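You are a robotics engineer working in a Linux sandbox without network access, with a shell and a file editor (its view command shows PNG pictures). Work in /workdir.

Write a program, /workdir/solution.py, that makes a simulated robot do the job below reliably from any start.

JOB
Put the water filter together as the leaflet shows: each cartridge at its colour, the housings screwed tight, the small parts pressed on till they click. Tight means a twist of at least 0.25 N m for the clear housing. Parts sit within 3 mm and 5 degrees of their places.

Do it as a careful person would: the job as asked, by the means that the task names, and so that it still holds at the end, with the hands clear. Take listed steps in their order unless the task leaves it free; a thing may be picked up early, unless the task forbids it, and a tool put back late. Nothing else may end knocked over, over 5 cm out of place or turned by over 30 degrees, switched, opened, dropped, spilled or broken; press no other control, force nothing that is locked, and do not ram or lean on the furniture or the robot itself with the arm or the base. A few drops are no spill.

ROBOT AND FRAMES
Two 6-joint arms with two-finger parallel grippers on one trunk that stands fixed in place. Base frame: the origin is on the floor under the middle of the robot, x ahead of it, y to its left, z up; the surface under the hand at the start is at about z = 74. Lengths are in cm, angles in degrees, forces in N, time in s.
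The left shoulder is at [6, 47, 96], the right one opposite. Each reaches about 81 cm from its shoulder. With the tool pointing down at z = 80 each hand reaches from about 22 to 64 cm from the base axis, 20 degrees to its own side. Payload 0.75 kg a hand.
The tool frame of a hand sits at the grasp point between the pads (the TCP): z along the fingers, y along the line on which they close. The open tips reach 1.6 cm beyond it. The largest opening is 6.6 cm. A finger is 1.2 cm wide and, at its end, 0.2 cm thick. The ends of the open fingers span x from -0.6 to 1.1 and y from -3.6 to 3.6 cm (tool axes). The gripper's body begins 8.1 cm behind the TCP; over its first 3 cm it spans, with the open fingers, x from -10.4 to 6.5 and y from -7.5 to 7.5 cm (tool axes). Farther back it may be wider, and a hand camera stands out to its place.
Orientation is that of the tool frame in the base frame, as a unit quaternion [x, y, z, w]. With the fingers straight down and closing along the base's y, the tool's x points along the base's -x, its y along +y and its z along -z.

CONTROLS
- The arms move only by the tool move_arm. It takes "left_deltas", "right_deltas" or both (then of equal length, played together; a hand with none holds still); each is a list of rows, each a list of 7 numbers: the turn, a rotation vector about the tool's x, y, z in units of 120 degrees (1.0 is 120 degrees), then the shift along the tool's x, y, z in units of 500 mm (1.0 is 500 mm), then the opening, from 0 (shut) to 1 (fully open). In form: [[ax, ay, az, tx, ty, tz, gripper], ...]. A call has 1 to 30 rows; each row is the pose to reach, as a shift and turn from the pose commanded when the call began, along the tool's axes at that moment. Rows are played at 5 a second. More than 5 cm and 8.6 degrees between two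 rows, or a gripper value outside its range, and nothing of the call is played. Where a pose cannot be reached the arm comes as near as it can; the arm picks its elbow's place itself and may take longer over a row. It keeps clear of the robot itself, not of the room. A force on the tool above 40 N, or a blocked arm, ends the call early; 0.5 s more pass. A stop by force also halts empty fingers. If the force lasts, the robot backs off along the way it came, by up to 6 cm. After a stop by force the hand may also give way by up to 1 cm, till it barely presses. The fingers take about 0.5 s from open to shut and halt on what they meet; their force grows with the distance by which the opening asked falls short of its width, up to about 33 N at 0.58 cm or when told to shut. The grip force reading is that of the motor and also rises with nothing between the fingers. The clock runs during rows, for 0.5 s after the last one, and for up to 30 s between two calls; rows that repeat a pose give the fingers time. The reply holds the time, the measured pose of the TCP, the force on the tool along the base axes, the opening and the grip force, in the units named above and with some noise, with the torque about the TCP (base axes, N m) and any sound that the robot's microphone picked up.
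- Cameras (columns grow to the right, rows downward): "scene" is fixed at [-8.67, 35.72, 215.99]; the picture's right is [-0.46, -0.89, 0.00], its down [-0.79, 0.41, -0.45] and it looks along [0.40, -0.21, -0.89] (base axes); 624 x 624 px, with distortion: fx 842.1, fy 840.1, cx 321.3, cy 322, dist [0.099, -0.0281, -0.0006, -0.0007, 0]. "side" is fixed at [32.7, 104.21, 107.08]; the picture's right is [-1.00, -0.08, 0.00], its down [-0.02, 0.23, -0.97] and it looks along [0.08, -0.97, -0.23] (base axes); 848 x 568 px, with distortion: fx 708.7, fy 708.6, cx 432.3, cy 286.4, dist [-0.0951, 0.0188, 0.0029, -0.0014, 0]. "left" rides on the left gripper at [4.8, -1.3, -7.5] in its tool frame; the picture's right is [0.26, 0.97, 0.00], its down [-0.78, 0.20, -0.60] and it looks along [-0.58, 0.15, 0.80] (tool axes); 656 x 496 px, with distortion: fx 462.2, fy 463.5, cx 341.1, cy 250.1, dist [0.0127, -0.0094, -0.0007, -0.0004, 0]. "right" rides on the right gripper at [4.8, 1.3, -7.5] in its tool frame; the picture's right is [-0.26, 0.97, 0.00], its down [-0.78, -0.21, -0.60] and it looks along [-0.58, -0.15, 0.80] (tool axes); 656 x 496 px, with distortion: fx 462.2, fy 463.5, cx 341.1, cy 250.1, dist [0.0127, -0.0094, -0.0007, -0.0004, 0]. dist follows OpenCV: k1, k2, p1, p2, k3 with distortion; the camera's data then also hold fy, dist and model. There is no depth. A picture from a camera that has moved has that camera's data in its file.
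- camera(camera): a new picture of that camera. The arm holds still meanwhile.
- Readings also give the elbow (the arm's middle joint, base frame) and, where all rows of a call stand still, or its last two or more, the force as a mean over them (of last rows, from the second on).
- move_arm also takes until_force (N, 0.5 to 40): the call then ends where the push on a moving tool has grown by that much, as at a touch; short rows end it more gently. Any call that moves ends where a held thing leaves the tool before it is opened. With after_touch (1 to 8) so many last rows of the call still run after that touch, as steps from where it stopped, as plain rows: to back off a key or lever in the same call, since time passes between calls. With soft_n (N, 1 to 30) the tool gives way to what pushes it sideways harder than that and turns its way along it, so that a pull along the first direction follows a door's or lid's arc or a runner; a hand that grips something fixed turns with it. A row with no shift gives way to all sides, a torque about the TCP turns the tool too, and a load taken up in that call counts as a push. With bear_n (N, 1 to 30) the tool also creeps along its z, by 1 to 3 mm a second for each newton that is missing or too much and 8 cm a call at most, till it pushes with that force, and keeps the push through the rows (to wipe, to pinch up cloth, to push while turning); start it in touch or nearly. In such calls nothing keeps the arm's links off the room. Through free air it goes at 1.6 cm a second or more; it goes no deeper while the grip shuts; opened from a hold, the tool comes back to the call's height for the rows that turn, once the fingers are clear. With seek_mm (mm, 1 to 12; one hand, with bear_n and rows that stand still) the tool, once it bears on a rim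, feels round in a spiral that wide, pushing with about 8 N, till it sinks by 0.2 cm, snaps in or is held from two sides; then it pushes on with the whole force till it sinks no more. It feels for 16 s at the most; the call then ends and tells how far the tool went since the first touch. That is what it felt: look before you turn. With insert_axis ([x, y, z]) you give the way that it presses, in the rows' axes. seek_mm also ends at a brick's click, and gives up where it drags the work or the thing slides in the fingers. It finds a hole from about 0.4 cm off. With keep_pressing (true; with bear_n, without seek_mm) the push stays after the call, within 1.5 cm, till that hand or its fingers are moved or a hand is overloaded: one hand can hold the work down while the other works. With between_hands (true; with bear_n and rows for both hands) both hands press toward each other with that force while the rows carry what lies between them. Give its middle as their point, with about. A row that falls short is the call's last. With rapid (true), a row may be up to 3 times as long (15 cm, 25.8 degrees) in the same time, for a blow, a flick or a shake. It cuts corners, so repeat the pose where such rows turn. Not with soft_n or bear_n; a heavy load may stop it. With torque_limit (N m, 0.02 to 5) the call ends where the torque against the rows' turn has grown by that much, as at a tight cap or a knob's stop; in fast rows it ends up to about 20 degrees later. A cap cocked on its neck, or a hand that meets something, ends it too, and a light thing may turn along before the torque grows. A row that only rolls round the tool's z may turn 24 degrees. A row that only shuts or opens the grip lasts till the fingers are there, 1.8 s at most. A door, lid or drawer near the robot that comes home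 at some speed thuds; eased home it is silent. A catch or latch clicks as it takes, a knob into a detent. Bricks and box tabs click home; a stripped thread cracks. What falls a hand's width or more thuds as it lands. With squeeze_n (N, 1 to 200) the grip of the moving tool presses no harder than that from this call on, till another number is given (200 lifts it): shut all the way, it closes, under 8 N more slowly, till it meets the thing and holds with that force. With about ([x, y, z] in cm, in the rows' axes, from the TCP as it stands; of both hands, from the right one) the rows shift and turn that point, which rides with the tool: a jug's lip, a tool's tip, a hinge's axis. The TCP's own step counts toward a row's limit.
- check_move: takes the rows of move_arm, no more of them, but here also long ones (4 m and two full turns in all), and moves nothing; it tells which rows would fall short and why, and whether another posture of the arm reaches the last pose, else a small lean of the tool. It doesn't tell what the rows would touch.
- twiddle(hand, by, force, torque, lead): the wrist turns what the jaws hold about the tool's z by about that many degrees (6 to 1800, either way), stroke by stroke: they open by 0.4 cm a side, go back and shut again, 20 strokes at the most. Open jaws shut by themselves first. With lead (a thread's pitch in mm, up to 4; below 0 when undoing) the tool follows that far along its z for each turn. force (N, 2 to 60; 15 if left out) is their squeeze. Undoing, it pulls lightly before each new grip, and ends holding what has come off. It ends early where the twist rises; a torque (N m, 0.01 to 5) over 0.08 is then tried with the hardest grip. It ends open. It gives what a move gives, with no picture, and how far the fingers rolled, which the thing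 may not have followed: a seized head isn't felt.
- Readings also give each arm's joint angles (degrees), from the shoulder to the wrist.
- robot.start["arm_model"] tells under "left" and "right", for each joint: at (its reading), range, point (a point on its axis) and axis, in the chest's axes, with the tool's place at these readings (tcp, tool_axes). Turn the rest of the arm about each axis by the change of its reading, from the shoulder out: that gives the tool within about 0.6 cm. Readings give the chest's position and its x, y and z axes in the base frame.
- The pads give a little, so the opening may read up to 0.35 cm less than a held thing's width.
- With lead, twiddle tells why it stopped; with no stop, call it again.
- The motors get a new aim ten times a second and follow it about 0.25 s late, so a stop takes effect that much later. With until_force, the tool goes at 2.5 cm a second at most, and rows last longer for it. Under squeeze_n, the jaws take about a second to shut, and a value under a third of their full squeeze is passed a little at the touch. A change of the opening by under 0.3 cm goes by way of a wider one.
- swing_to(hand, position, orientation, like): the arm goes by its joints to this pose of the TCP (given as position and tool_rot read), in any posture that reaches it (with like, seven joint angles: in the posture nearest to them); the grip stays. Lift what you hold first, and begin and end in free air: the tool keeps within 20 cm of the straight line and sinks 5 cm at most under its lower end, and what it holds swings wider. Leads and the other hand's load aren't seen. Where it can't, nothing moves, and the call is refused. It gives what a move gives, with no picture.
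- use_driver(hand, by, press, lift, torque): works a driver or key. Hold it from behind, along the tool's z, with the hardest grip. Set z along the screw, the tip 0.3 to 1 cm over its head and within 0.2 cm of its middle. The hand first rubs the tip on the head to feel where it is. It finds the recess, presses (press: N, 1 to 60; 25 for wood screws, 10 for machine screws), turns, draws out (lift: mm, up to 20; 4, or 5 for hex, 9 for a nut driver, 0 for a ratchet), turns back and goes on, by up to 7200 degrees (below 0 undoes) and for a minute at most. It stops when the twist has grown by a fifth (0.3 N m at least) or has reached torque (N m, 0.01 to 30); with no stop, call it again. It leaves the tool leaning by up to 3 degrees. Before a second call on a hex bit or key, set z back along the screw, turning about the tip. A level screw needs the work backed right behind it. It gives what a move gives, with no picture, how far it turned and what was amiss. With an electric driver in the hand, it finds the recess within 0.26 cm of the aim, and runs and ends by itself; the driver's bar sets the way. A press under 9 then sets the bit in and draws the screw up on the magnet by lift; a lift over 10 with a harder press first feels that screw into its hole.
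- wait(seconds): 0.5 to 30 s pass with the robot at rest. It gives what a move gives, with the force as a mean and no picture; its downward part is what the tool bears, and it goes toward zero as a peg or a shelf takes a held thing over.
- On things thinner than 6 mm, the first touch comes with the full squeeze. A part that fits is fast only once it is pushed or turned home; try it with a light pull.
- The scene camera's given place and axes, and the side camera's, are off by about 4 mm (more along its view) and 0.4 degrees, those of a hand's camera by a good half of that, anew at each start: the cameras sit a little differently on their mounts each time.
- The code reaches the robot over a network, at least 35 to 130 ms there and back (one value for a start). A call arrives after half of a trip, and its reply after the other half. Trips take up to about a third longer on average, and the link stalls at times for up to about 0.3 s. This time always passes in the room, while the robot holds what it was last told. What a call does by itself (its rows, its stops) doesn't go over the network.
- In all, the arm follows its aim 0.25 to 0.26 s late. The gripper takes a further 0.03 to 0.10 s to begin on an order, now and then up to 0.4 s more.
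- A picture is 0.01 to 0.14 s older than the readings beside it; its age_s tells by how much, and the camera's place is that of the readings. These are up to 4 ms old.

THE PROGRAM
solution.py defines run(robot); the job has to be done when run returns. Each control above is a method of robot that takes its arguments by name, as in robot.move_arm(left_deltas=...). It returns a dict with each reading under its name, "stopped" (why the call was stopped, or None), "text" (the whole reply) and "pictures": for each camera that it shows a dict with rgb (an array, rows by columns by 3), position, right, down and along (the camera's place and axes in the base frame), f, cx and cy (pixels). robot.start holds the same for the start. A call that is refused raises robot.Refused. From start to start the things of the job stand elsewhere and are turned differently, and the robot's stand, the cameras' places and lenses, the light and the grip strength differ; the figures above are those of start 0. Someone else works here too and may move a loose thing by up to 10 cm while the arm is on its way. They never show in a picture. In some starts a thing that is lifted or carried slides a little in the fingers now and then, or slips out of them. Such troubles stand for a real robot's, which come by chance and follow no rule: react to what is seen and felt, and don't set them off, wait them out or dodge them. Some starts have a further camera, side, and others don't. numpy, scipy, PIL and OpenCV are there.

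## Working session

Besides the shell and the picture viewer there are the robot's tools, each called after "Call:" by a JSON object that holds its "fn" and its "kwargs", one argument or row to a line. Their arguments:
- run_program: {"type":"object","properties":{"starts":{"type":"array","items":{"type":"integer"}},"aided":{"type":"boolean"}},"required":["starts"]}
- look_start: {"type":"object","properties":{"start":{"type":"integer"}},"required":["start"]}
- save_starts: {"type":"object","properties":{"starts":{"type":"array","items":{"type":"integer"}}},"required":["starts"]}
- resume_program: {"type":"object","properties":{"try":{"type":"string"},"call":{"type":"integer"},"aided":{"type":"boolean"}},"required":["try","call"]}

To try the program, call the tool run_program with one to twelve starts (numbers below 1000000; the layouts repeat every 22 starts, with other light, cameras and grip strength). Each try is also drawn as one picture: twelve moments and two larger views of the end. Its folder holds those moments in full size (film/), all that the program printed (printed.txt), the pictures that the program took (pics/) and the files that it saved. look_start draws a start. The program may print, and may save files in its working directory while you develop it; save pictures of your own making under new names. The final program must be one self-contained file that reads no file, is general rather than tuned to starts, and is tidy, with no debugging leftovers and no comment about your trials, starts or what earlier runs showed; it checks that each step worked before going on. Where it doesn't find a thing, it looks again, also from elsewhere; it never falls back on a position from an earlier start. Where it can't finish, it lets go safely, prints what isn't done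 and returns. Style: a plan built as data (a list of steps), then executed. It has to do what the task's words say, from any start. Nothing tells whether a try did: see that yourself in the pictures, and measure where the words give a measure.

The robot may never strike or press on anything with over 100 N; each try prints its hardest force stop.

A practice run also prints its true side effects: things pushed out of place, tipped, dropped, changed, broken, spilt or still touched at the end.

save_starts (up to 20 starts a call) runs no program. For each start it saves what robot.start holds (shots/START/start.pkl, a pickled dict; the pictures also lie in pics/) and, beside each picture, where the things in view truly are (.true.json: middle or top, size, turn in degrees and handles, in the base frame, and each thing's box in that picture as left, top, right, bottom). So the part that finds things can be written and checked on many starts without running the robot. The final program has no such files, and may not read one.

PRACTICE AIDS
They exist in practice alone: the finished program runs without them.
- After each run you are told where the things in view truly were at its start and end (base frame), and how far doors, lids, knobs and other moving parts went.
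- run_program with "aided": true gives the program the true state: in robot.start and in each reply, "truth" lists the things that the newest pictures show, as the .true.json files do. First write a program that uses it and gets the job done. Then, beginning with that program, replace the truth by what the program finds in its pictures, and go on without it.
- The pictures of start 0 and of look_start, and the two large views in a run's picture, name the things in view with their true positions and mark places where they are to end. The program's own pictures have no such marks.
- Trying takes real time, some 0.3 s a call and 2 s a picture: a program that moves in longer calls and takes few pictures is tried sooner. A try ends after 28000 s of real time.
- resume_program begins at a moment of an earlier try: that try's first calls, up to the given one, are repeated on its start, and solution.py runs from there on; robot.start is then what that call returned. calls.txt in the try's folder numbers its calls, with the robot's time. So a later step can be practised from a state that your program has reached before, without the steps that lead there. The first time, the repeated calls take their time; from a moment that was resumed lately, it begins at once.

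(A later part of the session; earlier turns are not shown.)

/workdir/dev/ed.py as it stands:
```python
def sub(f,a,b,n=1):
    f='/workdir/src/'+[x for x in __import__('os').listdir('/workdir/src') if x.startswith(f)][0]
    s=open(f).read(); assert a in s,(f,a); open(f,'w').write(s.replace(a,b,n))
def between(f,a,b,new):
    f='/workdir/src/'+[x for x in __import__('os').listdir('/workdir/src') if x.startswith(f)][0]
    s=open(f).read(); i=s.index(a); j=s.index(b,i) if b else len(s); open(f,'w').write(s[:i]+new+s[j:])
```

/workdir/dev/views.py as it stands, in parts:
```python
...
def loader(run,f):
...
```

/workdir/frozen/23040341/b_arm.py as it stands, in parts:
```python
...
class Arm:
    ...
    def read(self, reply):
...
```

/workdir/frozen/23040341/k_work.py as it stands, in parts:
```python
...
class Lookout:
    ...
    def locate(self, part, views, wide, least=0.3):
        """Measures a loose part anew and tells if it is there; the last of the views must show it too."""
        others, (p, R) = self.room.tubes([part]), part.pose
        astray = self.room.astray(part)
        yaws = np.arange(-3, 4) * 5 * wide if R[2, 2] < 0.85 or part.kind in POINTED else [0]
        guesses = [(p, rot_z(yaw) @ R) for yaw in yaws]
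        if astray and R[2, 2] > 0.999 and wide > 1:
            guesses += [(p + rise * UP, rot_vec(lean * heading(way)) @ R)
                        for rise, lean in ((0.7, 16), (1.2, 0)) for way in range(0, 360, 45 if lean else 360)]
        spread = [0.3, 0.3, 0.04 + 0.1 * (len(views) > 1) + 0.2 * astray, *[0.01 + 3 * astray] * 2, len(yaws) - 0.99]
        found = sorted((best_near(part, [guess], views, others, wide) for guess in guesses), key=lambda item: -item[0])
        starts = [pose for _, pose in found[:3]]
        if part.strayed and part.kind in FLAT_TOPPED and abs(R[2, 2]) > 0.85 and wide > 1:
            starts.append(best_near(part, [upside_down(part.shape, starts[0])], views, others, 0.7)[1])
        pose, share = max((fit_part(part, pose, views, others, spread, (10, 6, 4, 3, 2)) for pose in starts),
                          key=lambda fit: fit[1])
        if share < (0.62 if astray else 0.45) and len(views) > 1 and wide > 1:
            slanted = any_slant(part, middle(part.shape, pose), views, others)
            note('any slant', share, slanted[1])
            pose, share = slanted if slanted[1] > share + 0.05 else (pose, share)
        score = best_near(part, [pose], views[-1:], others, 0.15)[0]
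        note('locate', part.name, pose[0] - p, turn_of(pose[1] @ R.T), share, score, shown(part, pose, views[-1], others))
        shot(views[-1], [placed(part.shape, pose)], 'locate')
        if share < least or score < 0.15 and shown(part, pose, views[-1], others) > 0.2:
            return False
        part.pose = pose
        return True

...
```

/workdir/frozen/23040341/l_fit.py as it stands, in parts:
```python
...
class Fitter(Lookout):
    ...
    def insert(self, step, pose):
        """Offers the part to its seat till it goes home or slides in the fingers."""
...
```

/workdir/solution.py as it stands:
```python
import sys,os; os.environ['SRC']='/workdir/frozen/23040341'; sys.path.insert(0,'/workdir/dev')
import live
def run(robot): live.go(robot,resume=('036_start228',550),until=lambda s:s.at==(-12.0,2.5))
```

```bash
cd /workdir; cat runs/042_start228/log.txt | cut -c1-200
```

```text
== checkpoint 550 t=832.3 real=1471 ('housing', 'clear', (-3.5, 2.5), 0) mem=106 cpu=1
 550 pick clear housing [55.13 -18.68 73.75] right 7.20 26 310 5.25 False
 554 locate clear housing [-0.17 0.02 -0.01] [-0.00 0.00 0.00] 0.69 0.76 1.00
 555 room to grasp 1.67
 558 locate clear housing [0.04 0.01 -0.03] [-0.00 0.00 -0.00] 0.67 0.59 0.76
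 558 room to grasp 1.66
 560 come to grasp [-0.04 -0.14 -0.00] [-0.23 0.04 0.04]
 561 at grasp [-0.04 -0.14 -0.00] [-0.23 0.04 0.04] [-0.50 -1.30 0.60] 0.97
 562 closed 5.43 5.56 [-0.04 -0.13 0.04] [-0.22 0.01 -0.09]
 564 in hand [-0.02 -0.03 0.03] [0.00 0.00 -0.00] 0.56 1
 564 next stop 5.15 [32.00 -9.50 73.75] False
 568 in hand [0.00 -0.04 -0.02] [0.49 0.21 -0.23] 0.53 1
 571 set down [0.19 -0.03 0.15] [-1.20 -1.90 6.80]
 574 pick clear housing [32.19 -9.53 73.75] left 7.20 34 70 0.11 True
 579 base [-0.02 -0.05 0.00] 0.22 0.58
 579 any slant 0.24
 579 seated blue end cap [1.80 -3.07 -1.74] [-20.14 12.06 86.43] 0.24 0.11
 579 TROUBLE the blue end cap is not on its seat
 584 found blue end cap 0.72 ([57.28 10.11 77.38] [0.00 0.00 1.00] 0.00)
 584 pick blue end cap [57.28 10.11 77.38] left 1.95 34 330 0.08 True
 588 locate blue end cap [0.06 0.02 2.32] [-179.79 -0.00 0.09] 0.75 0.65 1.00
 589 pick blue end cap [57.34 10.13 79.70] left 1.00 -125 160 17.93 False
 592 locate blue end cap [-0.05 0.01 0.03] [0.04 -0.19 25.14] 0.74 0.69 1.00
 593 pick blue end cap [57.29 10.14 79.73] left 1.00 -125 190 17.94 False
 596 locate blue end cap [0.06 -0.02 -0.04] [-0.08 0.09 -15.00] 0.74 0.67 1.00
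 597 pick blue end cap [57.35 10.12 79.69] left 1.00 -125 170 17.93 False
 600 locate blue end cap [-0.00 -0.01 -0.01] [0.07 -0.08 22.50] 0.75 0.69 1.00
 601 pick blue end cap [57.35 10.11 79.68] left 1.00 -125 190 17.92 False
 604 locate blue end cap [-0.01 0.01 0.03] [-0.14 0.00 -7.38] 0.73 0.67 1.00
 605 room to grasp 2.71
 608 locate blue end cap [-0.04 0.01 0.06] [-0.36 0.21 6.21] 0.69 0.54 1.00
 608 room to grasp 2.51
 610 come to grasp [-0.14 -0.02 0.00] [0.31 -0.12 0.09]
 611 at grasp [-0.14 -0.02 0.00] [0.31 -0.12 0.09] [-3.20 5.00 1.20] 0.91
 612 closed 3.23 3.40 [-0.20 0.01 0.03] [0.21 -0.08 0.10]
 614 in hand [-0.06 0.01 0.17] [0.67 0.47 -0.91] 0.62 1
 614 next stop 10.59 [32.85 40.85 75.80] False
 618 in hand [-0.01 0.04 0.05] [-0.00 0.00 0.00] 0.55 1
 621 set down [0.09 0.03 0.03] [-0.50 0.90 7.50]
 624 pick blue end cap [32.94 40.88 75.80] left 1.95 90 20 5.56 True
 628 base [0.02 0.01 -0.00] 0.11 0.68
 632 locate blue end cap [0.68 -0.48 0.12] [0.40 -0.53 19.21] 0.73 0.80 1.00
 633 pick blue end cap [33.62 40.39 75.92] left 1.95 90 20 5.59 True
 637 locate blue end cap [-0.01 -0.01 0.02] [0.12 -0.59 0.16] 0.74 0.72 1.00
 638 room to grasp 8.34
 641 locate blue end cap [-0.05 -0.02 0.06] [0.55 -0.73 -1.42] 0.64 0.45 1.00
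 641 room to grasp 8.75
 643 come to grasp [-0.30 -0.02 -0.07] [-0.03 0.56 -0.04]
 646 at grasp [-0.10 0.04 -0.03] [-0.00 0.27 0.07] [1.30 -1.40 7.50] 0.91
 647 closed 1.64 1.74 [-0.02 -0.07 0.09] [-0.39 0.24 0.19]
 649 in hand [-0.09 0.06 0.06] [0.02 2.28 1.39] 0.52 1
 649 next stop 0.62 [62.07 12.16 84.32] True
 653 in hand [0.00 -0.01 -0.02] [-0.00 -0.00 -0.00] 0.55 1
 657 offer [0.00 0.00 0.00] [0.03 0.03 0.18] 0.85 [-2.10 3.80 2.20]
 659 press 6 [-0.00 0.13 0.06] [1.00 -1.00 14.10] 
 660 in hand [-0.01 0.01 0.02] [0.00 -0.00 0.00] 0.18 1
 660 home? [0.02 0.14 0.06] [0.01 0.01 1.00]
 667 base [-0.04 -0.00 0.01] -0.06 0.68
 667 seated blue end cap [-0.05 -0.08 0.02] [-0.14 0.05 -0.00] 0.83 0.80
 667 pick clear housing [32.19 -9.53 73.75] left 7.20 41 20 0.48 True
 671 base [0.02 0.01 -0.02] -0.01 0.73
 671 seated blue end cap [-0.03 -0.07 0.00] [-0.07 0.11 -0.00] 0.88 0.79
 673 locate clear housing [0.20 -0.14 -0.04] [0.00 -0.00 0.00] 0.67 0.73 1.00
 674 room to grasp 9.00
 677 locate clear housing [0.06 -0.05 -0.03] [0.00 0.00 0.00] 0.69 0.67 0.65
 677 room to grasp 9.00
 679 come to grasp [-0.12 -0.07 0.07] [-0.12 0.15 0.08]
 680 at grasp [-0.12 -0.07 0.07] [-0.12 0.15 0.08] [-3.60 4.50 0.80] 1.00
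 681 closed 5.45 5.56 [-0.14 0.07 0.04] [0.05 0.51 -0.00]
 683 in hand [-0.11 0.04 0.09] [-0.00 -0.00 0.00] 0.45 1
 683 next stop 0.00 [62.12 12.17 78.77] True
 686 in hand [0.01 0.00 -0.01] [-0.05 0.77 0.06] 0.59 1
 688 offer [0.00 0.00 0.00] [-0.12 0.05 6.82] 7.85 [-2.00 2.00 0.80]
 691 press 2 [0.14 -0.04 -0.01] [2.10 -2.20 4.40] 
 692 in hand [0.04 0.01 0.00] [-0.07 0.40 0.07] 0.46 1
 692 home? [0.12 -0.01 -0.04] [0.00 -0.00 1.00]
 699 base [0.01 -0.01 0.03] -0.13 0.53
 699 seated clear housing [0.02 0.02 0.94] [0.03 0.06 -0.00] 0.55 0.57
 699 turning range 3.78 left 7.20 41 (370 290)
 703 stroke True 79 [-0.03 0.07 0.02] [62.14 12.14 85.94] [-2.30 0.80 7.60] [-0.26 0.30 0.11] 5.48
 708 stroke True 79 [-0.03 0.09 -0.09] [62.13 12.15 85.87] [-2.20 -1.30 7.20] [-0.10 0.35 0.13] 5.51
 713 stroke True 79 [-0.02 0.11 0.04] [62.14 12.13 85.79] [-2.70 -0.70 6.70] [-0.15 0.28 0.08] 5.46
 718 stroke True 80 [-0.01 0.07 -0.05] [62.15 12.13 85.72] [-2.50 -0.90 6.70] [-0.20 0.16 0.10] 5.47
 723 stroke True 79 [-0.01 0.07 -0.02] [62.16 12.12 85.65] [-0.60 -1.10 7.50] [-0.30 0.27 0.09] 5.47
 730 base [0.01 -0.03 -0.02] 0.06 0.63
 730 seated clear housing [0.01 0.03 0.61] [-0.17 0.21 -0.00] 0.63 0.58
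 730 turning range 3.82 left 7.20 34 (360 290)
 734 stroke True 69 [0.03 0.01 0.04] [62.14 12.12 85.58] [-5.40 1.80 3.00] [-0.22 0.12 0.11] 5.50
 739 stroke True 70 [0.01 0.05 0.02] [62.16 12.10 85.52] [-6.70 2.90 4.10] [0.00 0.15 0.05] 5.52
 744 stroke True 70 [0.02 -0.01 -0.03] [62.17 12.11 85.45] [-5.70 2.40 2.70] [0.05 0.13 0.08] 5.46
 749 stroke True 69 [-0.02 0.00 0.06] [62.18 12.11 85.39] [-1.30 -0.80 2.10] [-0.09 0.29 0.06] 5.44
 754 stroke True 69 [0.02 0.00 -0.01] [62.17 12.10 85.33] [-4.50 1.20 2.50] [-0.24 0.15 0.10] 5.42
 759 stroke True 70 [-0.02 0.03 -0.06] [62.18 12.08 85.26] [-5.60 1.20 2.80] [0.00 0.12 0.09] 5.48
 766 base [0.00 -0.06 0.01] 0.09 0.58
 766 seated clear housing [0.00 0.04 0.25] [0.10 0.15 -0.00] 0.62 0.58
 766 turning range 3.83 left 7.20 34 (360 290)
 770 stroke True 69 [0.06 -0.07 0.01] [62.14 12.07 85.23] [0.50 -1.20 -0.20] [-0.31 0.17 0.07] 5.48
 775 stroke True 70 [0.02 0.02 0.01] [62.15 12.08 85.17] [-6.40 2.60 3.50] [-0.11 0.03 0.05] 5.46
 780 stroke True 70 [0.04 -0.03 0.00] [62.17 12.09 85.11] [-6.00 1.70 2.60] [-0.10 -0.02 0.08] 5.50
   [785 t=1295.7] stopped in row 12 (left hand): the torque grew by the amount asked; the commanded pose is now the measured one
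 785 stroke False 56 [0.07 -0.07 -0.08] [62.18 12.08 85.04] [0.80 0.60 6.30] [-0.03 0.09 -0.31] 5.50
   [790 t=1303.0] stopped in row 3 (left hand): the torque grew by the amount asked; the commanded pose is now the measured one
 790 stroke False 1 [-0.24 -0.01 -0.21] [62.20 12.10 84.99] [-4.00 4.50 -2.10] [-0.55 -0.11 -0.66] 5.43
 797 base [0.04 0.01 -0.02] -0.21 0.65
 797 seated clear housing [0.01 0.05 0.03] [0.15 0.19 -0.00] 0.63 0.60
== checkpoint 797 t=1311.1 real=2532 ('housing', 'clear', (-12.0, 2.5), 0) mem=191 cpu=108
stopped
== end t=1311.1 real=2532
```

```bash
cd /workdir; cat > /tmp/e.py <<'E'
import sys; sys.path.insert(0,'/workdir/dev')
from ed import *
sub('k_','yaws = np.arange(-3, 4) * 5 * wide if R[2, 2] < 0.85 or','yaws = np.arange(-3, 4) * 5 * wide if abs(R[2, 2]) < 0.85 or')
E
python /tmp/e.py; python dev/build.py; cp solution.py keep/clean_043.py; sed -n 1,32p solution.py; grep -n -E "note\(|shot\(|open\(|pickle|truth|TODO|start [0-9]|\brun [0-9]" solution.py; tail -45 solution.py; python -c "
import ast,sys; ast.parse(open('solution.py').read()); import importlib.util as u; s=u.spec_from_file_location('s','solution.py'); m=u.module_from_spec(s); s.loader.exec_module(m); print('imports ok')"
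```

```text
unused: set()
unused methods: []
2422 lines -> /workdir/solution.py
"""Puts the water filter together as its leaflet shows.

The arms first calibrate their joints and cameras and find the base and all parts. The plan is a list of steps, one
for each seat. For each step a part is measured from close by, taken, measured again in the fingers, carried (by
way of the table where it must change hands or holds), put on and checked. After any trouble the robot looks again.
"""
import collections
import contextlib
import copy
import functools
import itertools

import cv2
import numpy as np
from scipy.linalg import block_diag
from scipy.sparse import coo_matrix
from scipy.sparse.csgraph import connected_components
from scipy.spatial import cKDTree
from scipy.spatial.transform import Rotation

# ---------------------------------------------------------------- kinematics
# Lengths are in cm, angles in degrees, forces in N. A pose is (position, rotation matrix).

TABLE = 74.0
UP = np.array([0.0, 0.0, 1.0])
ORIGIN = (np.zeros(3), np.eye(3))
HANDS = ("left", "right")
UPPER_ARM, ARM_CRANK, FOREARM, TOOL_LENGTH = 30.594, 11.31, 30.0, 20.0
JOINT_LOW = np.array([-150.0, -60.0, 22.0, -160.0, 8.0, -165.0])
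JOINT_HIGH = np.array([150.0, 68.0, 160.0, 160.0, 122.0, 165.0])
JOINT_STOP = np.array([170.0, 69.8, 168.0, 170.0, 126.0, 169.8])
JOINT_STIFFNESS = np.array([43.0, 265.0, 227.0, 10.0, 37.0, 10.4])  # N m per rad


def shut_in(arms, room, plan):
    """The steps whose posts no hand could reach once the parts before them are on, wherever the base were slid."""
    room, found = copy.deepcopy(room), []
    for step in plan:
        if step.kind in POSTS and seat_cost(arms, room, step) == np.inf:
            found += [step] * bool(Pull(arms, room, [wrist_need(arms, room, step)]).missed > 3)
        part = next(part for part in room.parts if (part.kind, part.colour) == step[:2] and not part.seat)
        part.pose, part.step, part.seat = None, step, (np.r_[step.at, SEATS[step.kind].end], rot_z(step.yaw))
    return found


def persist(fitter, action, tries=12):
    """Runs an action, and again after each trouble."""
    fitter.doubted = []
    for attempt in range(tries):
        try:
            if attempt and fitter.room:
                fitter.recover()
            return action()
        except (Trouble, fitter.robot.Refused, ValueError) as trouble:
            print(f"Trying again: {trouble}.")
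    raise Trouble("it failed too often")


def run(robot):
    fitter, plan, done = Fitter(robot), [], []
    try:
        colours = persist(fitter, fitter.survey, 3)
        plan = make_plan(fitter.room, colours)
        persist(fitter, fitter.draw_base_near)
        early = shut_in(fitter.arms, fitter.room, plan)
        for step in early:
            print(f"The {step.kind} goes on early: the housings will shut its post in.")
        for step in early + [step for step in plan if step not in early]:
            persist(fitter, functools.partial(fitter.fit_after, step, done))
            done.append(step)
        persist(fitter, fitter.park)
    except Trouble as trouble:
        left = [f"{step.colour} {step.kind}" for step in plan if step not in done or not fitter.room.fitted(step)]
        print(f"Giving up: {trouble}. Not done:", ", ".join(left or ["parking the arm" if plan else "all"]))
        if fitter.room:
            with contextlib.suppress(Trouble):
                persist(fitter, fitter.leave_off, 4)
imports ok
```

Call:
{"fn": "run_program", "kwargs": {
  "starts": [310,311,312,313,314,315,316,317,318,319],
  "aided": false
}}

```text
start 310: the program ran to its end; ended at 2129 s after 1264 calls; force stops 0; side effects: none; picture: runs/043_start310/film.png
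truly, at the start (base frame, cm): filter base middle [60.6, 8.5, 76.7], turned 92.0 degrees; red seal middle [43.5, 42.7, 75.8], turned 95.0 degrees; sediment cartridge middle [38.2, 27.2, 77.9], turned -34.0 degrees; blue end cap middle [71.7, 38.2, 75.1], turned 18.0 degrees; red seal middle [52.5, 43.5, 75.8], turned 95.0 degrees; carbon cartridge middle [49.6, 30.6, 77.9], turned 111.0 degrees; blue end cap middle [44.8, 12.8, 75.2], turned -169.0 degrees; red seal middle [61.4, 44.3, 75.8], turned 95.0 degrees; mineral cartridge middle [60.6, 32.7, 77.9], turned 157.0 degrees; blue end cap middle [43.7, -16.2, 75.1], turned -64.0 degrees; clear housing middle [48.0, -25.5, 78.8], turned -67.0 degrees; clear housing middle [55.4, -14.3, 78.8], turned 92.0 degrees; clear housing middle [61.1, -24.8, 78.8], turned -169.0 degrees; swan neck spout middle [45.2, 2.5, 81.8], turned 134.0 degrees; flow knob middle [68.4, -18.2, 75.2], turned 112.0 degrees; green inlet elbow middle [44.2, -7.8, 75.5], turned 180.0 degrees
truly, at the end (base frame, cm): filter base middle [58.4, 14.5, 76.7], turned 99.0 degrees; red seal middle [55.2, 19.0, 77.8], turned -26.0 degrees; sediment cartridge middle [57.9, 2.2, 81.5], turned -138.0 degrees; blue end cap middle [56.6, 10.6, 85.7], turned -17.0 degrees; red seal middle [58.0, 2.3, 77.8], turned 135.0 degrees; carbon cartridge middle [56.6, 10.6, 81.5], turned -27.0 degrees; blue end cap middle [55.3, 19.0, 85.7], turned -64.0 degrees; red seal middle [56.6, 10.7, 77.8], turned 153.0 degrees; mineral cartridge middle [55.2, 19.0, 81.5], turned 144.0 degrees; blue end cap middle [57.9, 2.2, 85.7], turned 64.0 degrees; clear housing middle [57.9, 2.3, 82.8], turned 59.0 degrees; clear housing middle [56.5, 10.7, 82.8], turned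 178.0 degrees; clear housing middle [55.1, 19.1, 82.8], turned 128.0 degrees; swan neck spout middle [52.9, 29.7, 85.4], turned 98.0 degrees; flow knob middle [60.2, 28.5, 78.9], turned 52.0 degrees; green inlet elbow middle [65.5, -0.1, 79.2], turned 100.0 degrees
Trying again: the arm was stopped.

start 311: the program ran to its end; ended at 1954 s after 1211 calls; force stops 0; side effects: none; picture: runs/043_start311/film.png
truly, at the start (base frame, cm): filter base middle [60.0, 10.2, 76.7], turned 88.0 degrees; red seal middle [47.9, 45.4, 75.8], turned 99.0 degrees; sediment cartridge middle [35.6, 22.1, 77.9], turned 91.0 degrees; blue end cap middle [48.1, -4.3, 75.1], turned 84.0 degrees; red seal middle [56.8, 46.8, 75.8], turned 99.0 degrees; carbon cartridge middle [51.4, 32.0, 77.9], turned 90.0 degrees; blue end cap middle [41.3, 30.6, 75.1], turned 130.0 degrees; red seal middle [65.7, 48.2, 75.8], turned 99.0 degrees; mineral cartridge middle [61.7, 32.7, 77.9], turned 73.0 degrees; blue end cap middle [39.7, 3.5, 75.1], turned 116.0 degrees; clear housing middle [34.4, -16.4, 78.8], turned 86.0 degrees; clear housing middle [53.7, -15.0, 78.8], turned 97.0 degrees; clear housing middle [65.6, -25.5, 78.8], turned -40.0 degrees; swan neck spout middle [67.2, -14.6, 81.8], turned -116.0 degrees; flow knob middle [41.2, -3.2, 75.2], turned -112.0 degrees; green inlet elbow middle [37.9, 11.8, 75.5], turned 75.0 degrees
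truly, at the end (base frame, cm): filter base middle [55.3, 13.4, 76.7], turned 98.0 degrees; red seal middle [53.3, 9.6, 77.8], turned 133.0 degrees; sediment cartridge middle [54.5, 1.1, 81.5], turned 11.0 degrees; blue end cap middle [53.4, 9.5, 85.7], turned 102.0 degrees; red seal middle [52.2, 17.9, 77.8], turned -176.0 degrees; carbon cartridge middle [53.3, 9.6, 81.5], turned -33.0 degrees; blue end cap middle [52.2, 17.9, 85.7], turned 27.0 degrees; red seal middle [54.4, 1.2, 77.8], turned 136.0 degrees; mineral cartridge middle [52.2, 18.0, 81.5], turned 60.0 degrees; blue end cap middle [54.5, 1.1, 85.7], turned 95.0 degrees; clear housing middle [54.4, 1.2, 82.8], turned -32.0 degrees; clear housing middle [52.1, 18.0, 82.8], turned 166.0 degrees; clear housing middle [53.3, 9.6, 82.8], turned -69.0 degrees; swan neck spout middle [50.1, 28.7, 85.4], turned 100.0 degrees; flow knob middle [57.5, 27.3, 78.9], turned -125.0 degrees; green inlet elbow middle [61.9, -1.5, 79.2], turned 99.0 degrees

start 312: the program ran to its end; ended at 1673 s after 999 calls; force stops 0; side effects: none; picture: runs/043_start312/film.png
truly, at the start (base frame, cm): filter base middle [56.7, 8.8, 76.7], turned -90.0 degrees; red seal middle [53.1, 44.0, 75.8], turned 106.0 degrees; sediment cartridge middle [35.6, 40.6, 77.9], turned -68.0 degrees; blue end cap middle [28.2, 1.9, 75.1], turned 3.0 degrees; red seal middle [61.8, 46.5, 75.8], turned 106.0 degrees; carbon cartridge middle [37.8, 28.4, 77.9], turned 161.0 degrees; blue end cap middle [50.3, 32.9, 75.1], turned 22.0 degrees; red seal middle [70.4, 48.9, 75.8], turned 106.0 degrees; mineral cartridge middle [64.2, 33.9, 77.9], turned 169.0 degrees; blue end cap middle [36.4, 15.0, 75.1],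 turned -70.0 degrees; clear housing middle [46.6, -18.9, 78.8], turned -73.0 degrees; clear housing middle [44.6, -4.4, 78.8], turned -93.0 degrees; clear housing middle [66.9, -18.9, 78.8], turned 70.0 degrees; swan neck spout middle [34.0, -13.9, 81.8], turned -127.0 degrees; flow knob middle [31.7, -30.9, 75.2], turned -169.0 degrees; green inlet elbow middle [58.3, -21.7, 75.5], turned 41.0 degrees
truly, at the end (base frame, cm): filter base middle [56.6, 8.8, 76.7], turned -90.0 degrees; red seal middle [59.1, 20.7, 77.8], turned -50.0 degrees; sediment cartridge middle [59.1, 20.8, 81.5], turned 2.0 degrees; blue end cap middle [59.0, 12.4, 85.7], turned 143.0 degrees; red seal middle [59.1, 3.8, 77.8], turned 163.0 degrees; carbon cartridge middle [59.1, 12.4, 81.5], turned -109.0 degrees; blue end cap middle [59.1, 3.8, 85.7], turned 103.0 degrees; red seal middle [59.1, 12.3, 77.8], turned 102.0 degrees; mineral cartridge middle [59.1, 3.9, 81.5], turned 158.0 degrees; blue end cap middle [59.0, 20.9, 85.7], turned 60.0 degrees; clear housing middle [59.1, 12.3, 82.8], turned -152.0 degrees; clear housing middle [59.1, 3.8, 82.8], turned -68.0 degrees; clear housing middle [59.1, 20.8, 82.8], turned -130.0 degrees; swan neck spout middle [59.6, -7.0, 85.4], turned -90.0 degrees; flow knob middle [52.6, -4.7, 78.9], turned -69.0 degrees; green inlet elbow middle [52.0, 24.4, 79.2], turned -91.0 degrees
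Trying again: the yellow drain cap is not where it was.

start 313: the program ran to its end; ended at 2686 s after 1549 calls; force stops 0; side effects: none; picture: runs/043_start313/film.png
truly, at the start (base frame, cm): filter base middle [61.4, 11.6, 76.7], turned 91.0 degrees; red seal middle [54.9, 47.2, 75.8], turned 74.0 degrees; sediment cartridge middle [34.9, 26.8, 77.9], turned 93.0 degrees; blue end cap middle [42.7, 28.0, 75.2], turned -170.0 degrees; red seal middle [63.5, 44.7, 75.8], turned 74.0 degrees; carbon cartridge middle [55.4, 33.2, 77.9], turned -84.0 degrees; blue end cap middle [41.2, 43.0, 75.1], turned 160.0 degrees; red seal middle [72.1, 42.1, 75.8], turned 74.0 degrees; mineral cartridge middle [74.3, 33.6, 77.9], turned 116.0 degrees; blue end cap middle [46.9, -1.4, 75.1], turned 44.0 degrees; clear housing middle [45.9, -9.7, 78.8], turned 60.0 degrees; clear housing middle [61.0, -13.5, 78.8], turned 122.0 degrees; clear housing middle [53.3, -22.5, 78.8], turned 176.0 degrees; swan neck spout middle [39.2, -30.5, 81.8], turned 177.0 degrees; flow knob middle [35.1, 15.8, 75.2], turned 73.0 degrees; green inlet elbow middle [44.3, 6.0, 75.5], turned -84.0 degrees
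truly, at the end (base frame, cm): filter base middle [56.2, 12.8, 76.7], turned 103.0 degrees; red seal middle [56.4, 0.6, 77.8], turned 164.0 degrees; sediment cartridge middle [56.4, 0.6, 81.5], turned -162.0 degrees; blue end cap middle [56.4, 0.6, 85.7], turned 55.0 degrees; red seal middle [52.7, 17.1, 77.8], turned 74.0 degrees; carbon cartridge middle [54.6, 8.9, 81.5], turned 12.0 degrees; blue end cap middle [52.8, 17.1, 85.7], turned -110.0 degrees; red seal middle [54.6, 8.9, 77.8], turned 57.0 degrees; mineral cartridge middle [52.7, 17.1, 81.5], turned 96.0 degrees; blue end cap middle [54.7, 8.8, 85.7], turned 67.0 degrees; clear housing middle [56.4, 0.6, 82.8], turned 150.0 degrees; clear housing middle [54.5, 8.9, 82.8], turned 163.0 degrees; clear housing middle [52.7, 17.2, 82.8], turned -127.0 degrees; swan neck spout middle [49.8, 27.6, 85.4], turned 103.0 degrees; flow knob middle [57.2, 26.9, 78.9], turned -69.0 degrees; green inlet elbow middle [64.1, -1.4, 79.2], turned 103.0 degrees
Trying again: the green elbow sits amiss.
Trying again: the black knob sits amiss.
Trying again: the black knob sits amiss.
Trying again: the black knob sits amiss.
Trying again: the black knob sits amiss.

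start 314: the program ran to its end; ended at 1736 s after 1004 calls; force stops 0; side effects: none; picture: runs/043_start314/film.png
truly, at the start (base frame, cm): filter base middle [59.7, 7.2, 76.7], turned -97.0 degrees; red seal middle [50.9, 42.2, 75.8], turned 118.0 degrees; sediment cartridge middle [39.2, 40.5, 77.9], turned -126.0 degrees; blue end cap middle [33.5, 12.2, 75.1], turned 55.0 degrees; red seal middle [58.8, 46.4, 75.8], turned 118.0 degrees; carbon cartridge middle [61.7, 32.0, 77.9], turned 137.0 degrees; blue end cap middle [35.9, 1.8, 75.1], turned 15.0 degrees; red seal middle [66.8, 50.6, 75.8], turned 118.0 degrees; mineral cartridge middle [70.6, 33.2, 77.9], turned 121.0 degrees; blue end cap middle [41.0, -6.5, 75.1], turned 126.0 degrees; clear housing middle [40.2, -15.3, 78.8], turned -29.0 degrees; clear housing middle [52.1, -20.1, 78.8], turned 99.0 degrees; clear housing middle [65.6, -16.4, 78.8], turned -98.0 degrees; swan neck spout middle [33.7, -29.4, 81.8], turned -114.0 degrees; flow knob middle [46.7, 0.5, 75.2], turned 125.0 degrees; green inlet elbow middle [50.0, 32.6, 75.5], turned 131.0 degrees
truly, at the end (base frame, cm): filter base middle [59.4, 7.1, 76.7], turned -97.0 degrees; red seal middle [62.3, 10.3, 77.8], turned -25.0 degrees; sediment cartridge middle [63.3, 18.7, 81.5], turned -33.0 degrees; blue end cap middle [61.2, 1.9, 85.7], turned 178.0 degrees; red seal middle [63.3, 18.7, 77.8], turned 175.0 degrees; carbon cartridge middle [62.3, 10.4, 81.5], turned -170.0 degrees; blue end cap middle [63.3, 18.7, 85.7], turned 57.0 degrees; red seal middle [61.3, 1.9, 77.8], turned 134.0 degrees; mineral cartridge middle [61.3, 2.0, 81.5], turned 135.0 degrees; blue end cap middle [62.2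, 10.4, 85.7], turned 171.0 degrees; clear housing middle [61.3, 1.9, 82.8], turned 9.0 degrees; clear housing middle [62.3, 10.3, 82.8], turned -103.0 degrees; clear housing middle [63.3, 18.8, 82.8], turned 47.0 degrees; swan neck spout middle [60.5, -8.9, 85.4], turned -98.0 degrees; flow knob middle [53.9, -5.8, 78.9], turned 118.0 degrees; green inlet elbow middle [56.7, 23.2, 79.2], turned -97.0 degrees
Trying again: something has been moved.

start 315: the program ran to its end; ended at 2399 s after 1356 calls; force stops 0; side effects: none; picture: runs/043_start315/film.png
truly, at the start (base frame, cm): filter base middle [58.1, -15.9, 76.7], turned -89.0 degrees; red seal middle [47.7, 21.8, 75.8], turned 92.0 degrees; sediment cartridge middle [31.8, 4.2, 77.9], turned 87.0 degrees; blue end cap middle [65.7, 34.1, 75.1], turned 21.0 degrees; red seal middle [56.7, 22.1, 75.8], turned 92.0 degrees; carbon cartridge middle [47.7, 11.4, 77.9], turned 102.0 degrees; blue end cap middle [45.8, 30.1, 75.1], turned -146.0 degrees; red seal middle [65.7, 22.4, 75.8], turned 92.0 degrees; mineral cartridge middle [55.9, 7.5, 77.9], turned -56.0 degrees; blue end cap middle [35.6, 10.5, 75.1], turned 143.0 degrees; clear housing middle [32.1, -33.6, 78.8], turned 26.0 degrees; clear housing middle [44.1, -35.2, 78.8], turned -98.0 degrees; clear housing middle [74.7, -43.0, 78.8], turned 6.0 degrees; swan neck spout middle [45.9, -49.2, 81.8], turned -110.0 degrees; flow knob middle [45.5, -20.1, 75.2], turned -151.0 degrees; green inlet elbow middle [32.0, -25.2, 75.5], turned -54.0 degrees
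truly, at the end (base frame, cm): filter base middle [57.8, -15.6, 76.7], turned -88.0 degrees; red seal middle [60.2, -12.1, 77.8], turned 4.0 degrees; sediment cartridge middle [60.0, -3.6, 81.5], turned -9.0 degrees; blue end cap middle [60.3, -12.0, 85.7], turned -163.0 degrees; red seal middle [59.9, -3.6, 77.8], turned -113.0 degrees; carbon cartridge middle [60.3, -12.0, 81.5], turned 117.0 degrees; blue end cap middle [60.6, -20.6, 85.7], turned 146.0 degrees; red seal middle [60.5, -20.6, 77.8], turned 40.0 degrees; mineral cartridge middle [60.5, -20.6, 81.5], turned -16.0 degrees; blue end cap middle [60.1, -3.6, 85.7], turned 107.0 degrees; clear housing middle [60.2, -12.0, 82.8], turned 120.0 degrees; clear housing middle [59.9, -3.5, 82.8], turned 26.0 degrees; clear housing middle [60.4, -20.5, 82.8], turned -35.0 degrees; swan neck spout middle [61.3, -31.3, 85.4], turned -89.0 degrees; flow knob middle [54.2, -29.2, 78.9], turned -48.0 degrees; green inlet elbow middle [52.7, -0.1, 79.2], turned -89.0 degrees
Trying again: the red seal is not where it was.
Trying again: the blue end cap is not where it was.
Trying again: the housing has not caught its thread.
Trying again: the arm was stopped.
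Trying again: the clear housing is not where it was.
Trying again: the green elbow sits amiss.

start 316: the program ran to its end; ended at 1740 s after 1048 calls; force stops 0; side effects: none; picture: runs/043_start316/film.png
truly, at the start (base frame, cm): filter base middle [59.7, 8.9, 76.7], turned -87.0 degrees; red seal middle [45.4, 43.5, 75.8], turned 103.0 degrees; sediment cartridge middle [45.7, 32.7, 77.9], turned 94.0 degrees; blue end cap middle [26.8, 18.9, 75.1], turned 26.0 degrees; red seal middle [54.2, 45.5, 75.8], turned 103.0 degrees; carbon cartridge middle [52.3, 32.6, 77.9], turned -121.0 degrees; blue end cap middle [29.0, 10.3, 75.1], turned 48.0 degrees; red seal middle [63.0, 47.5, 75.8], turned 103.0 degrees; mineral cartridge middle [65.5, 33.3, 77.9], turned 160.0 degrees; blue end cap middle [36.8, 25.8, 75.1], turned 152.0 degrees; clear housing middle [45.4, -12.6, 78.8], turned 107.0 degrees; clear housing middle [55.2, -18.4, 78.8], turned -16.0 degrees; clear housing middle [63.6, -15.4, 78.8], turned -173.0 degrees; swan neck spout middle [52.2, -28.4, 81.8], turned 84.0 degrees; flow knob middle [37.3, 1.0, 75.2], turned -69.0 degrees; green inlet elbow middle [40.5, -20.6, 75.5], turned 151.0 degrees
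truly, at the end (base frame, cm): filter base middle [59.7, 8.8, 76.7], turned -87.0 degrees; red seal middle [61.5, 20.9, 77.8], turned 176.0 degrees; sediment cartridge middle [61.4, 21.0, 81.5], turned -163.0 degrees; blue end cap middle [61.4, 20.9, 85.7], turned 148.0 degrees; red seal middle [62.5, 4.0, 77.8], turned 162.0 degrees; carbon cartridge middle [62.0, 12.5, 81.5], turned -28.0 degrees; blue end cap middle [62.4, 4.1, 85.7], turned 162.0 degrees; red seal middle [61.9, 12.5, 77.8], turned 156.0 degrees; mineral cartridge middle [62.5, 4.1, 81.5], turned -168.0 degrees; blue end cap middle [61.9, 12.6, 85.7], turned 44.0 degrees; clear housing middle [62.5, 4.0, 82.8], turned 137.0 degrees; clear housing middle [62.0, 12.5, 82.8], turned -131.0 degrees; clear housing middle [61.5, 21.0, 82.8], turned -14.0 degrees; swan neck spout middle [63.6, -6.8, 85.4], turned -88.0 degrees; flow knob middle [56.5, -4.9, 78.9], turned -85.0 degrees; green inlet elbow middle [54.2, 24.1, 79.2], turned -88.0 degrees

start 317: the program ran to its end; ended at 1976 s after 1208 calls; force stops 0; side effects: none; picture: runs/043_start317/film.png
truly, at the start (base frame, cm): filter base middle [64.7, -12.1, 76.7], turned -90.0 degrees; red seal middle [52.6, 23.0, 75.8], turned 100.0 degrees; sediment cartridge middle [30.0, 0.2, 77.9], turned 80.0 degrees; blue end cap middle [52.4, -32.8, 75.1], turned -91.0 degrees; red seal middle [61.5, 24.5, 75.8], turned 100.0 degrees; carbon cartridge middle [58.5, 12.9, 77.9], turned -145.0 degrees; blue end cap middle [33.4, 10.4, 75.1], turned 32.0 degrees; red seal middle [70.4, 26.0, 75.8], turned 100.0 degrees; mineral cartridge middle [65.9, 12.3, 77.9], turned -90.0 degrees; blue end cap middle [38.9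, -0.6, 75.1], turned -103.0 degrees; clear housing middle [38.2, -31.9, 78.8], turned 154.0 degrees; clear housing middle [52.1, -47.7, 78.8], turned -20.0 degrees; clear housing middle [63.2, -38.2, 78.8], turned -40.0 degrees; swan neck spout middle [40.3, -43.7, 81.8], turned 102.0 degrees; flow knob middle [51.7, -20.1, 75.2], turned 85.0 degrees; green inlet elbow middle [40.8, -9.8, 75.5], turned 92.0 degrees
truly, at the end (base frame, cm): filter base middle [59.7, -14.8, 76.7], turned -85.0 degrees; red seal middle [61.0, -2.6, 77.8], turned 177.0 degrees; sediment cartridge middle [61.1, -2.7, 81.5], turned -26.0 degrees; blue end cap middle [61.2, -2.7, 85.7], turned 65.0 degrees; red seal middle [62.6, -19.6, 77.8], turned -78.0 degrees; carbon cartridge middle [61.9, -11.1, 81.5], turned 40.0 degrees; blue end cap middle [62.0, -11.1, 85.7], turned -2.0 degrees; red seal middle [61.9, -11.1, 77.8], turned -24.0 degrees; mineral cartridge middle [62.7, -19.6, 81.5], turned 85.0 degrees; blue end cap middle [62.7, -19.6, 85.7], turned -129.0 degrees; clear housing middle [62.6, -19.5, 82.8], turned -109.0 degrees; clear housing middle [61.1, -2.6, 82.8], turned 111.0 degrees; clear housing middle [61.9, -11.1, 82.8], turned -45.0 degrees; swan neck spout middle [64.1, -30.3, 85.4], turned -84.0 degrees; flow knob middle [56.9, -28.6, 78.9], turned 59.0 degrees; green inlet elbow middle [53.7, 0.3, 79.2], turned -86.0 degrees

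start 318: the program ran to its end; ended at 1847 s after 1125 calls; force stops 0; side effects: none; picture: runs/043_start318/film.png
truly, at the start (base frame, cm): filter base middle [57.5, 9.8, 76.7], turned -94.0 degrees; red seal middle [54.5, 45.9, 75.8], turned 94.0 degrees; sediment cartridge middle [45.1, 40.5, 77.9], turned 137.0 degrees; blue end cap middle [39.0, 2.4, 75.1], turned -76.0 degrees; red seal middle [63.5, 46.4, 75.8], turned 94.0 degrees; carbon cartridge middle [50.6, 33.6, 77.9], turned 74.0 degrees; blue end cap middle [36.2, 8.7, 75.1], turned -106.0 degrees; red seal middle [72.5, 47.0, 75.8], turned 94.0 degrees; mineral cartridge middle [66.8, 34.2, 77.9], turned 46.0 degrees; blue end cap middle [39.0, 29.5, 75.1], turned 159.0 degrees; clear housing middle [37.3, -20.3, 78.8], turned 56.0 degrees; clear housing middle [47.4, -13.6, 78.8], turned 75.0 degrees; clear housing middle [64.7, -15.7, 78.8], turned 178.0 degrees; swan neck spout middle [53.5, -23.0, 81.8], turned -170.0 degrees; flow knob middle [51.8, -29.1, 75.2], turned -66.0 degrees; green inlet elbow middle [36.3, -5.2, 75.5], turned -1.0 degrees
truly, at the end (base frame, cm): filter base middle [57.6, 9.7, 76.7], turned -94.0 degrees; red seal middle [61.0, 21.4, 77.8], turned 168.0 degrees; sediment cartridge middle [61.0, 21.5, 81.5], turned -128.0 degrees; blue end cap middle [60.4, 13.0, 85.7], turned -48.0 degrees; red seal middle [59.8, 4.5, 77.8], turned 139.0 degrees; carbon cartridge middle [60.4, 13.0, 81.5], turned -59.0 degrees; blue end cap middle [59.7, 4.6, 85.7], turned 29.0 degrees; red seal middle [60.3, 13.0, 77.8], turned 60.0 degrees; mineral cartridge middle [59.7, 4.6, 81.5], turned 22.0 degrees; blue end cap middle [61.0, 21.4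, 85.7], turned -96.0 degrees; clear housing middle [60.4, 13.0, 82.8], turned 25.0 degrees; clear housing middle [59.8, 4.5, 82.8], turned 105.0 degrees; clear housing middle [61.1, 21.4, 82.8], turned 28.0 degrees; swan neck spout middle [59.5, -6.4, 85.4], turned -92.0 degrees; flow knob middle [52.6, -3.5, 78.9], turned 11.0 degrees; green inlet elbow middle [54.3, 25.6, 79.2], turned -95.0 degrees

start 319: the program ran to its end; ended at 1777 s after 1064 calls; force stops 0; side effects: none; picture: runs/043_start319/film.png
truly, at the start (base frame, cm): filter base middle [65.7, 15.9, 76.7], turned -94.0 degrees; red seal middle [44.7, 51.8, 75.8], turned 77.0 degrees; sediment cartridge middle [37.8, 31.0, 77.9], turned 67.0 degrees; blue end cap middle [43.2, 8.0, 75.1], turned 89.0 degrees; red seal middle [53.4, 49.8, 75.8], turned 77.0 degrees; carbon cartridge middle [57.9, 37.9, 77.9], turned 66.0 degrees; blue end cap middle [42.0, 18.0, 75.1], turned 170.0 degrees; red seal middle [62.2, 47.9, 75.8], turned 77.0 degrees; mineral cartridge middle [69.4, 38.8, 77.9], turned -145.0 degrees; blue end cap middle [48.8, 37.0, 75.1], turned 155.0 degrees; clear housing middle [55.0, -20.0, 78.8], turned 104.0 degrees; clear housing middle [58.8, -10.5, 78.8], turned 90.0 degrees; clear housing middle [65.4, -19.0, 78.8], turned -20.0 degrees; swan neck spout middle [29.3, -2.5, 81.8], turned -112.0 degrees; flow knob middle [49.8, 7.2, 75.2], turned 25.0 degrees; green inlet elbow middle [36.2, 16.4, 75.5], turned 170.0 degrees
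truly, at the end (base frame, cm): filter base middle [63.7, 17.0, 76.7], turned -97.0 degrees; red seal middle [65.5, 11.7, 77.8], turned 150.0 degrees; sediment cartridge middle [67.6, 28.6, 81.5], turned -171.0 degrees; blue end cap middle [67.6, 28.5, 85.7], turned 21.0 degrees; red seal middle [67.6, 28.5, 77.8], turned 172.0 degrees; carbon cartridge middle [66.5, 20.2, 81.5], turned 29.0 degrees; blue end cap middle [65.4, 11.7, 85.7], turned -57.0 degrees; red seal middle [66.5, 20.1, 77.8], turned 133.0 degrees; mineral cartridge middle [65.5, 11.8, 81.5], turned -162.0 degrees; blue end cap middle [66.5, 20.2, 85.7], turned -102.0 degrees; clear housing middle [65.5, 11.7, 82.8], turned -59.0 degrees; clear housing middle [66.6, 20.1, 82.8], turned -74.0 degrees; clear housing middle [67.7, 28.5, 82.8], turned -174.0 degrees; swan neck spout middle [64.6, 0.9, 85.4], turned -96.0 degrees; flow knob middle [57.9, 4.1, 78.9], turned -44.0 degrees; green inlet elbow middle [61.1, 33.0, 79.2], turned -98.0 degrees
Trying again: the green elbow is not where it was.
Trying again: the arm was stopped.
```

```bash
cd /workdir; cat dev/ends.py; python dev/ends.py 043; head -c 1500 runs/043_start310/calls.txt; echo; grep -c . runs/043_start310/calls.txt; grep -i -E "torque|stop|snap|click" runs/043_start310/calls.txt | cut -c1-220 | head -20; ls runs/043_start310 runs/043_start310/film
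```

```text
# usage: ends.py RUN  -- the last film frame of each try, cropped round the white base
import sys,glob,cv2,numpy as np
ims=[]
for d in sorted(glob.glob(f'/workdir/runs/{sys.argv[1]}_start*')):
    a=cv2.imread(sorted(glob.glob(d+'/film/*.png'))[-1]); f=a.astype(float)+8
    blue=((f[...,0]/f[...,2]>1.35)&(f[...,0]/f[...,1]>1.12)&(f[...,0]>50)).astype(np.float32)
    y,x=np.unravel_index(cv2.GaussianBlur(blue,(0,0),25).argmax(),blue.shape)
    c=cv2.resize(cv2.getRectSubPix(a,(270,220),(float(x),float(y))),(405,330),interpolation=cv2.INTER_CUBIC)
    c=np.clip((c/np.percentile(c,99))**.8*245,0,255).astype(np.uint8); cv2.putText(c,d.split('start')[1],(5,20),0,.7,(0,0,255),2); ims.append(c)
while len(ims)%4: ims.append(ims[0]*0)
cv2.imwrite('/workdir/pics/s.png',np.vstack([np.hstack(ims[i:i+4]) for i in range(0,len(ims),4)]))
1 1.6 s swing_to
2 3.2 s swing_to
3 3.3 s camera
4 4.5 s move_arm
5 7.0 s move_arm
6 7.1 s camera
7 9.1 s move_arm
8 9.2 s camera
9 11.3 s move_arm
10 11.4 s camera
11 13.4 s move_arm
12 13.5 s camera
13 16.5 s move_arm
14 16.6 s camera
15 18.6 s move_arm
16 18.6 s camera
17 21.4 s move_arm
18 21.5 s camera
19 24.9 s move_arm
20 25.0 s camera
21 28.2 s move_arm
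22 29.0 s swing_to
23 29.8 s move_arm
24 32.1 s move_arm
25 32.2 s camera
26 34.3 s move_arm
27 34.3 s camera
28 36.5 s move_arm
29 36.6 s camera
30 38.6 s move_arm
31 38.7 s camera
32 41.1 s move_arm
33 41.1 s camera
34 43.5 s move_arm
35 43.6 s camera
36 45.8 s move_arm
37 45.9 s camera
38 48.3 s move_arm
39 48.4 s camera
40 51.8 s move_arm
41 51.9 s camera
42 54.9 s move_arm
43 55.7 s swing_to
44 60.6 s camera
45 83.6 s move_arm
46 83.6 s camera
47 87.5 s move_arm
48 87.6 s camera
49 92.3 s move_arm
50 92.4 s camera
51 92.5 s camera
52 93.4 s move_arm
53 99.2 s move_arm
54 99.3 s camera
55 100.4 s move_arm
56 102.2 s move_arm
57 103.1 s move_arm
58 104.1 s move_arm
59 104.2 s camera
60 105.7 s move_arm
61 107.3 s move_arm
62 107.3 s camera
63 115.1 s move_arm
64 115.2 s camera
65 115.3 s camera
66 117.7 s move_arm
67 119.3 s move_arm
68 120.5 s move_arm
69 121.5 s move_arm
70 122.4 s move_arm
71 123.6 s move_arm
72 123.7 s camera
73 125.9 s move_arm
74 126.9 s move_arm
75 128.5 s move_arm
76 132.5 s move_arm
77 132.6 s camera
78 136.4 s move_arm
79 136.5 s camera
80 145.4 s move_arm
81 145.5 s camera
82 145.6 s came
1264
runs/043_start310:
calls.txt
film
film.png
pics
printed.txt
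solution.py

runs/043_start310/film:
00_0s.png
01_165s.png
02_387s.png
03_525s.png
04_866s.png
05_1213s.png
06_1453s.png
07_1643s.png
08_1863s.png
09_1980s.png
10_2035s.png
11_2129s.png
```

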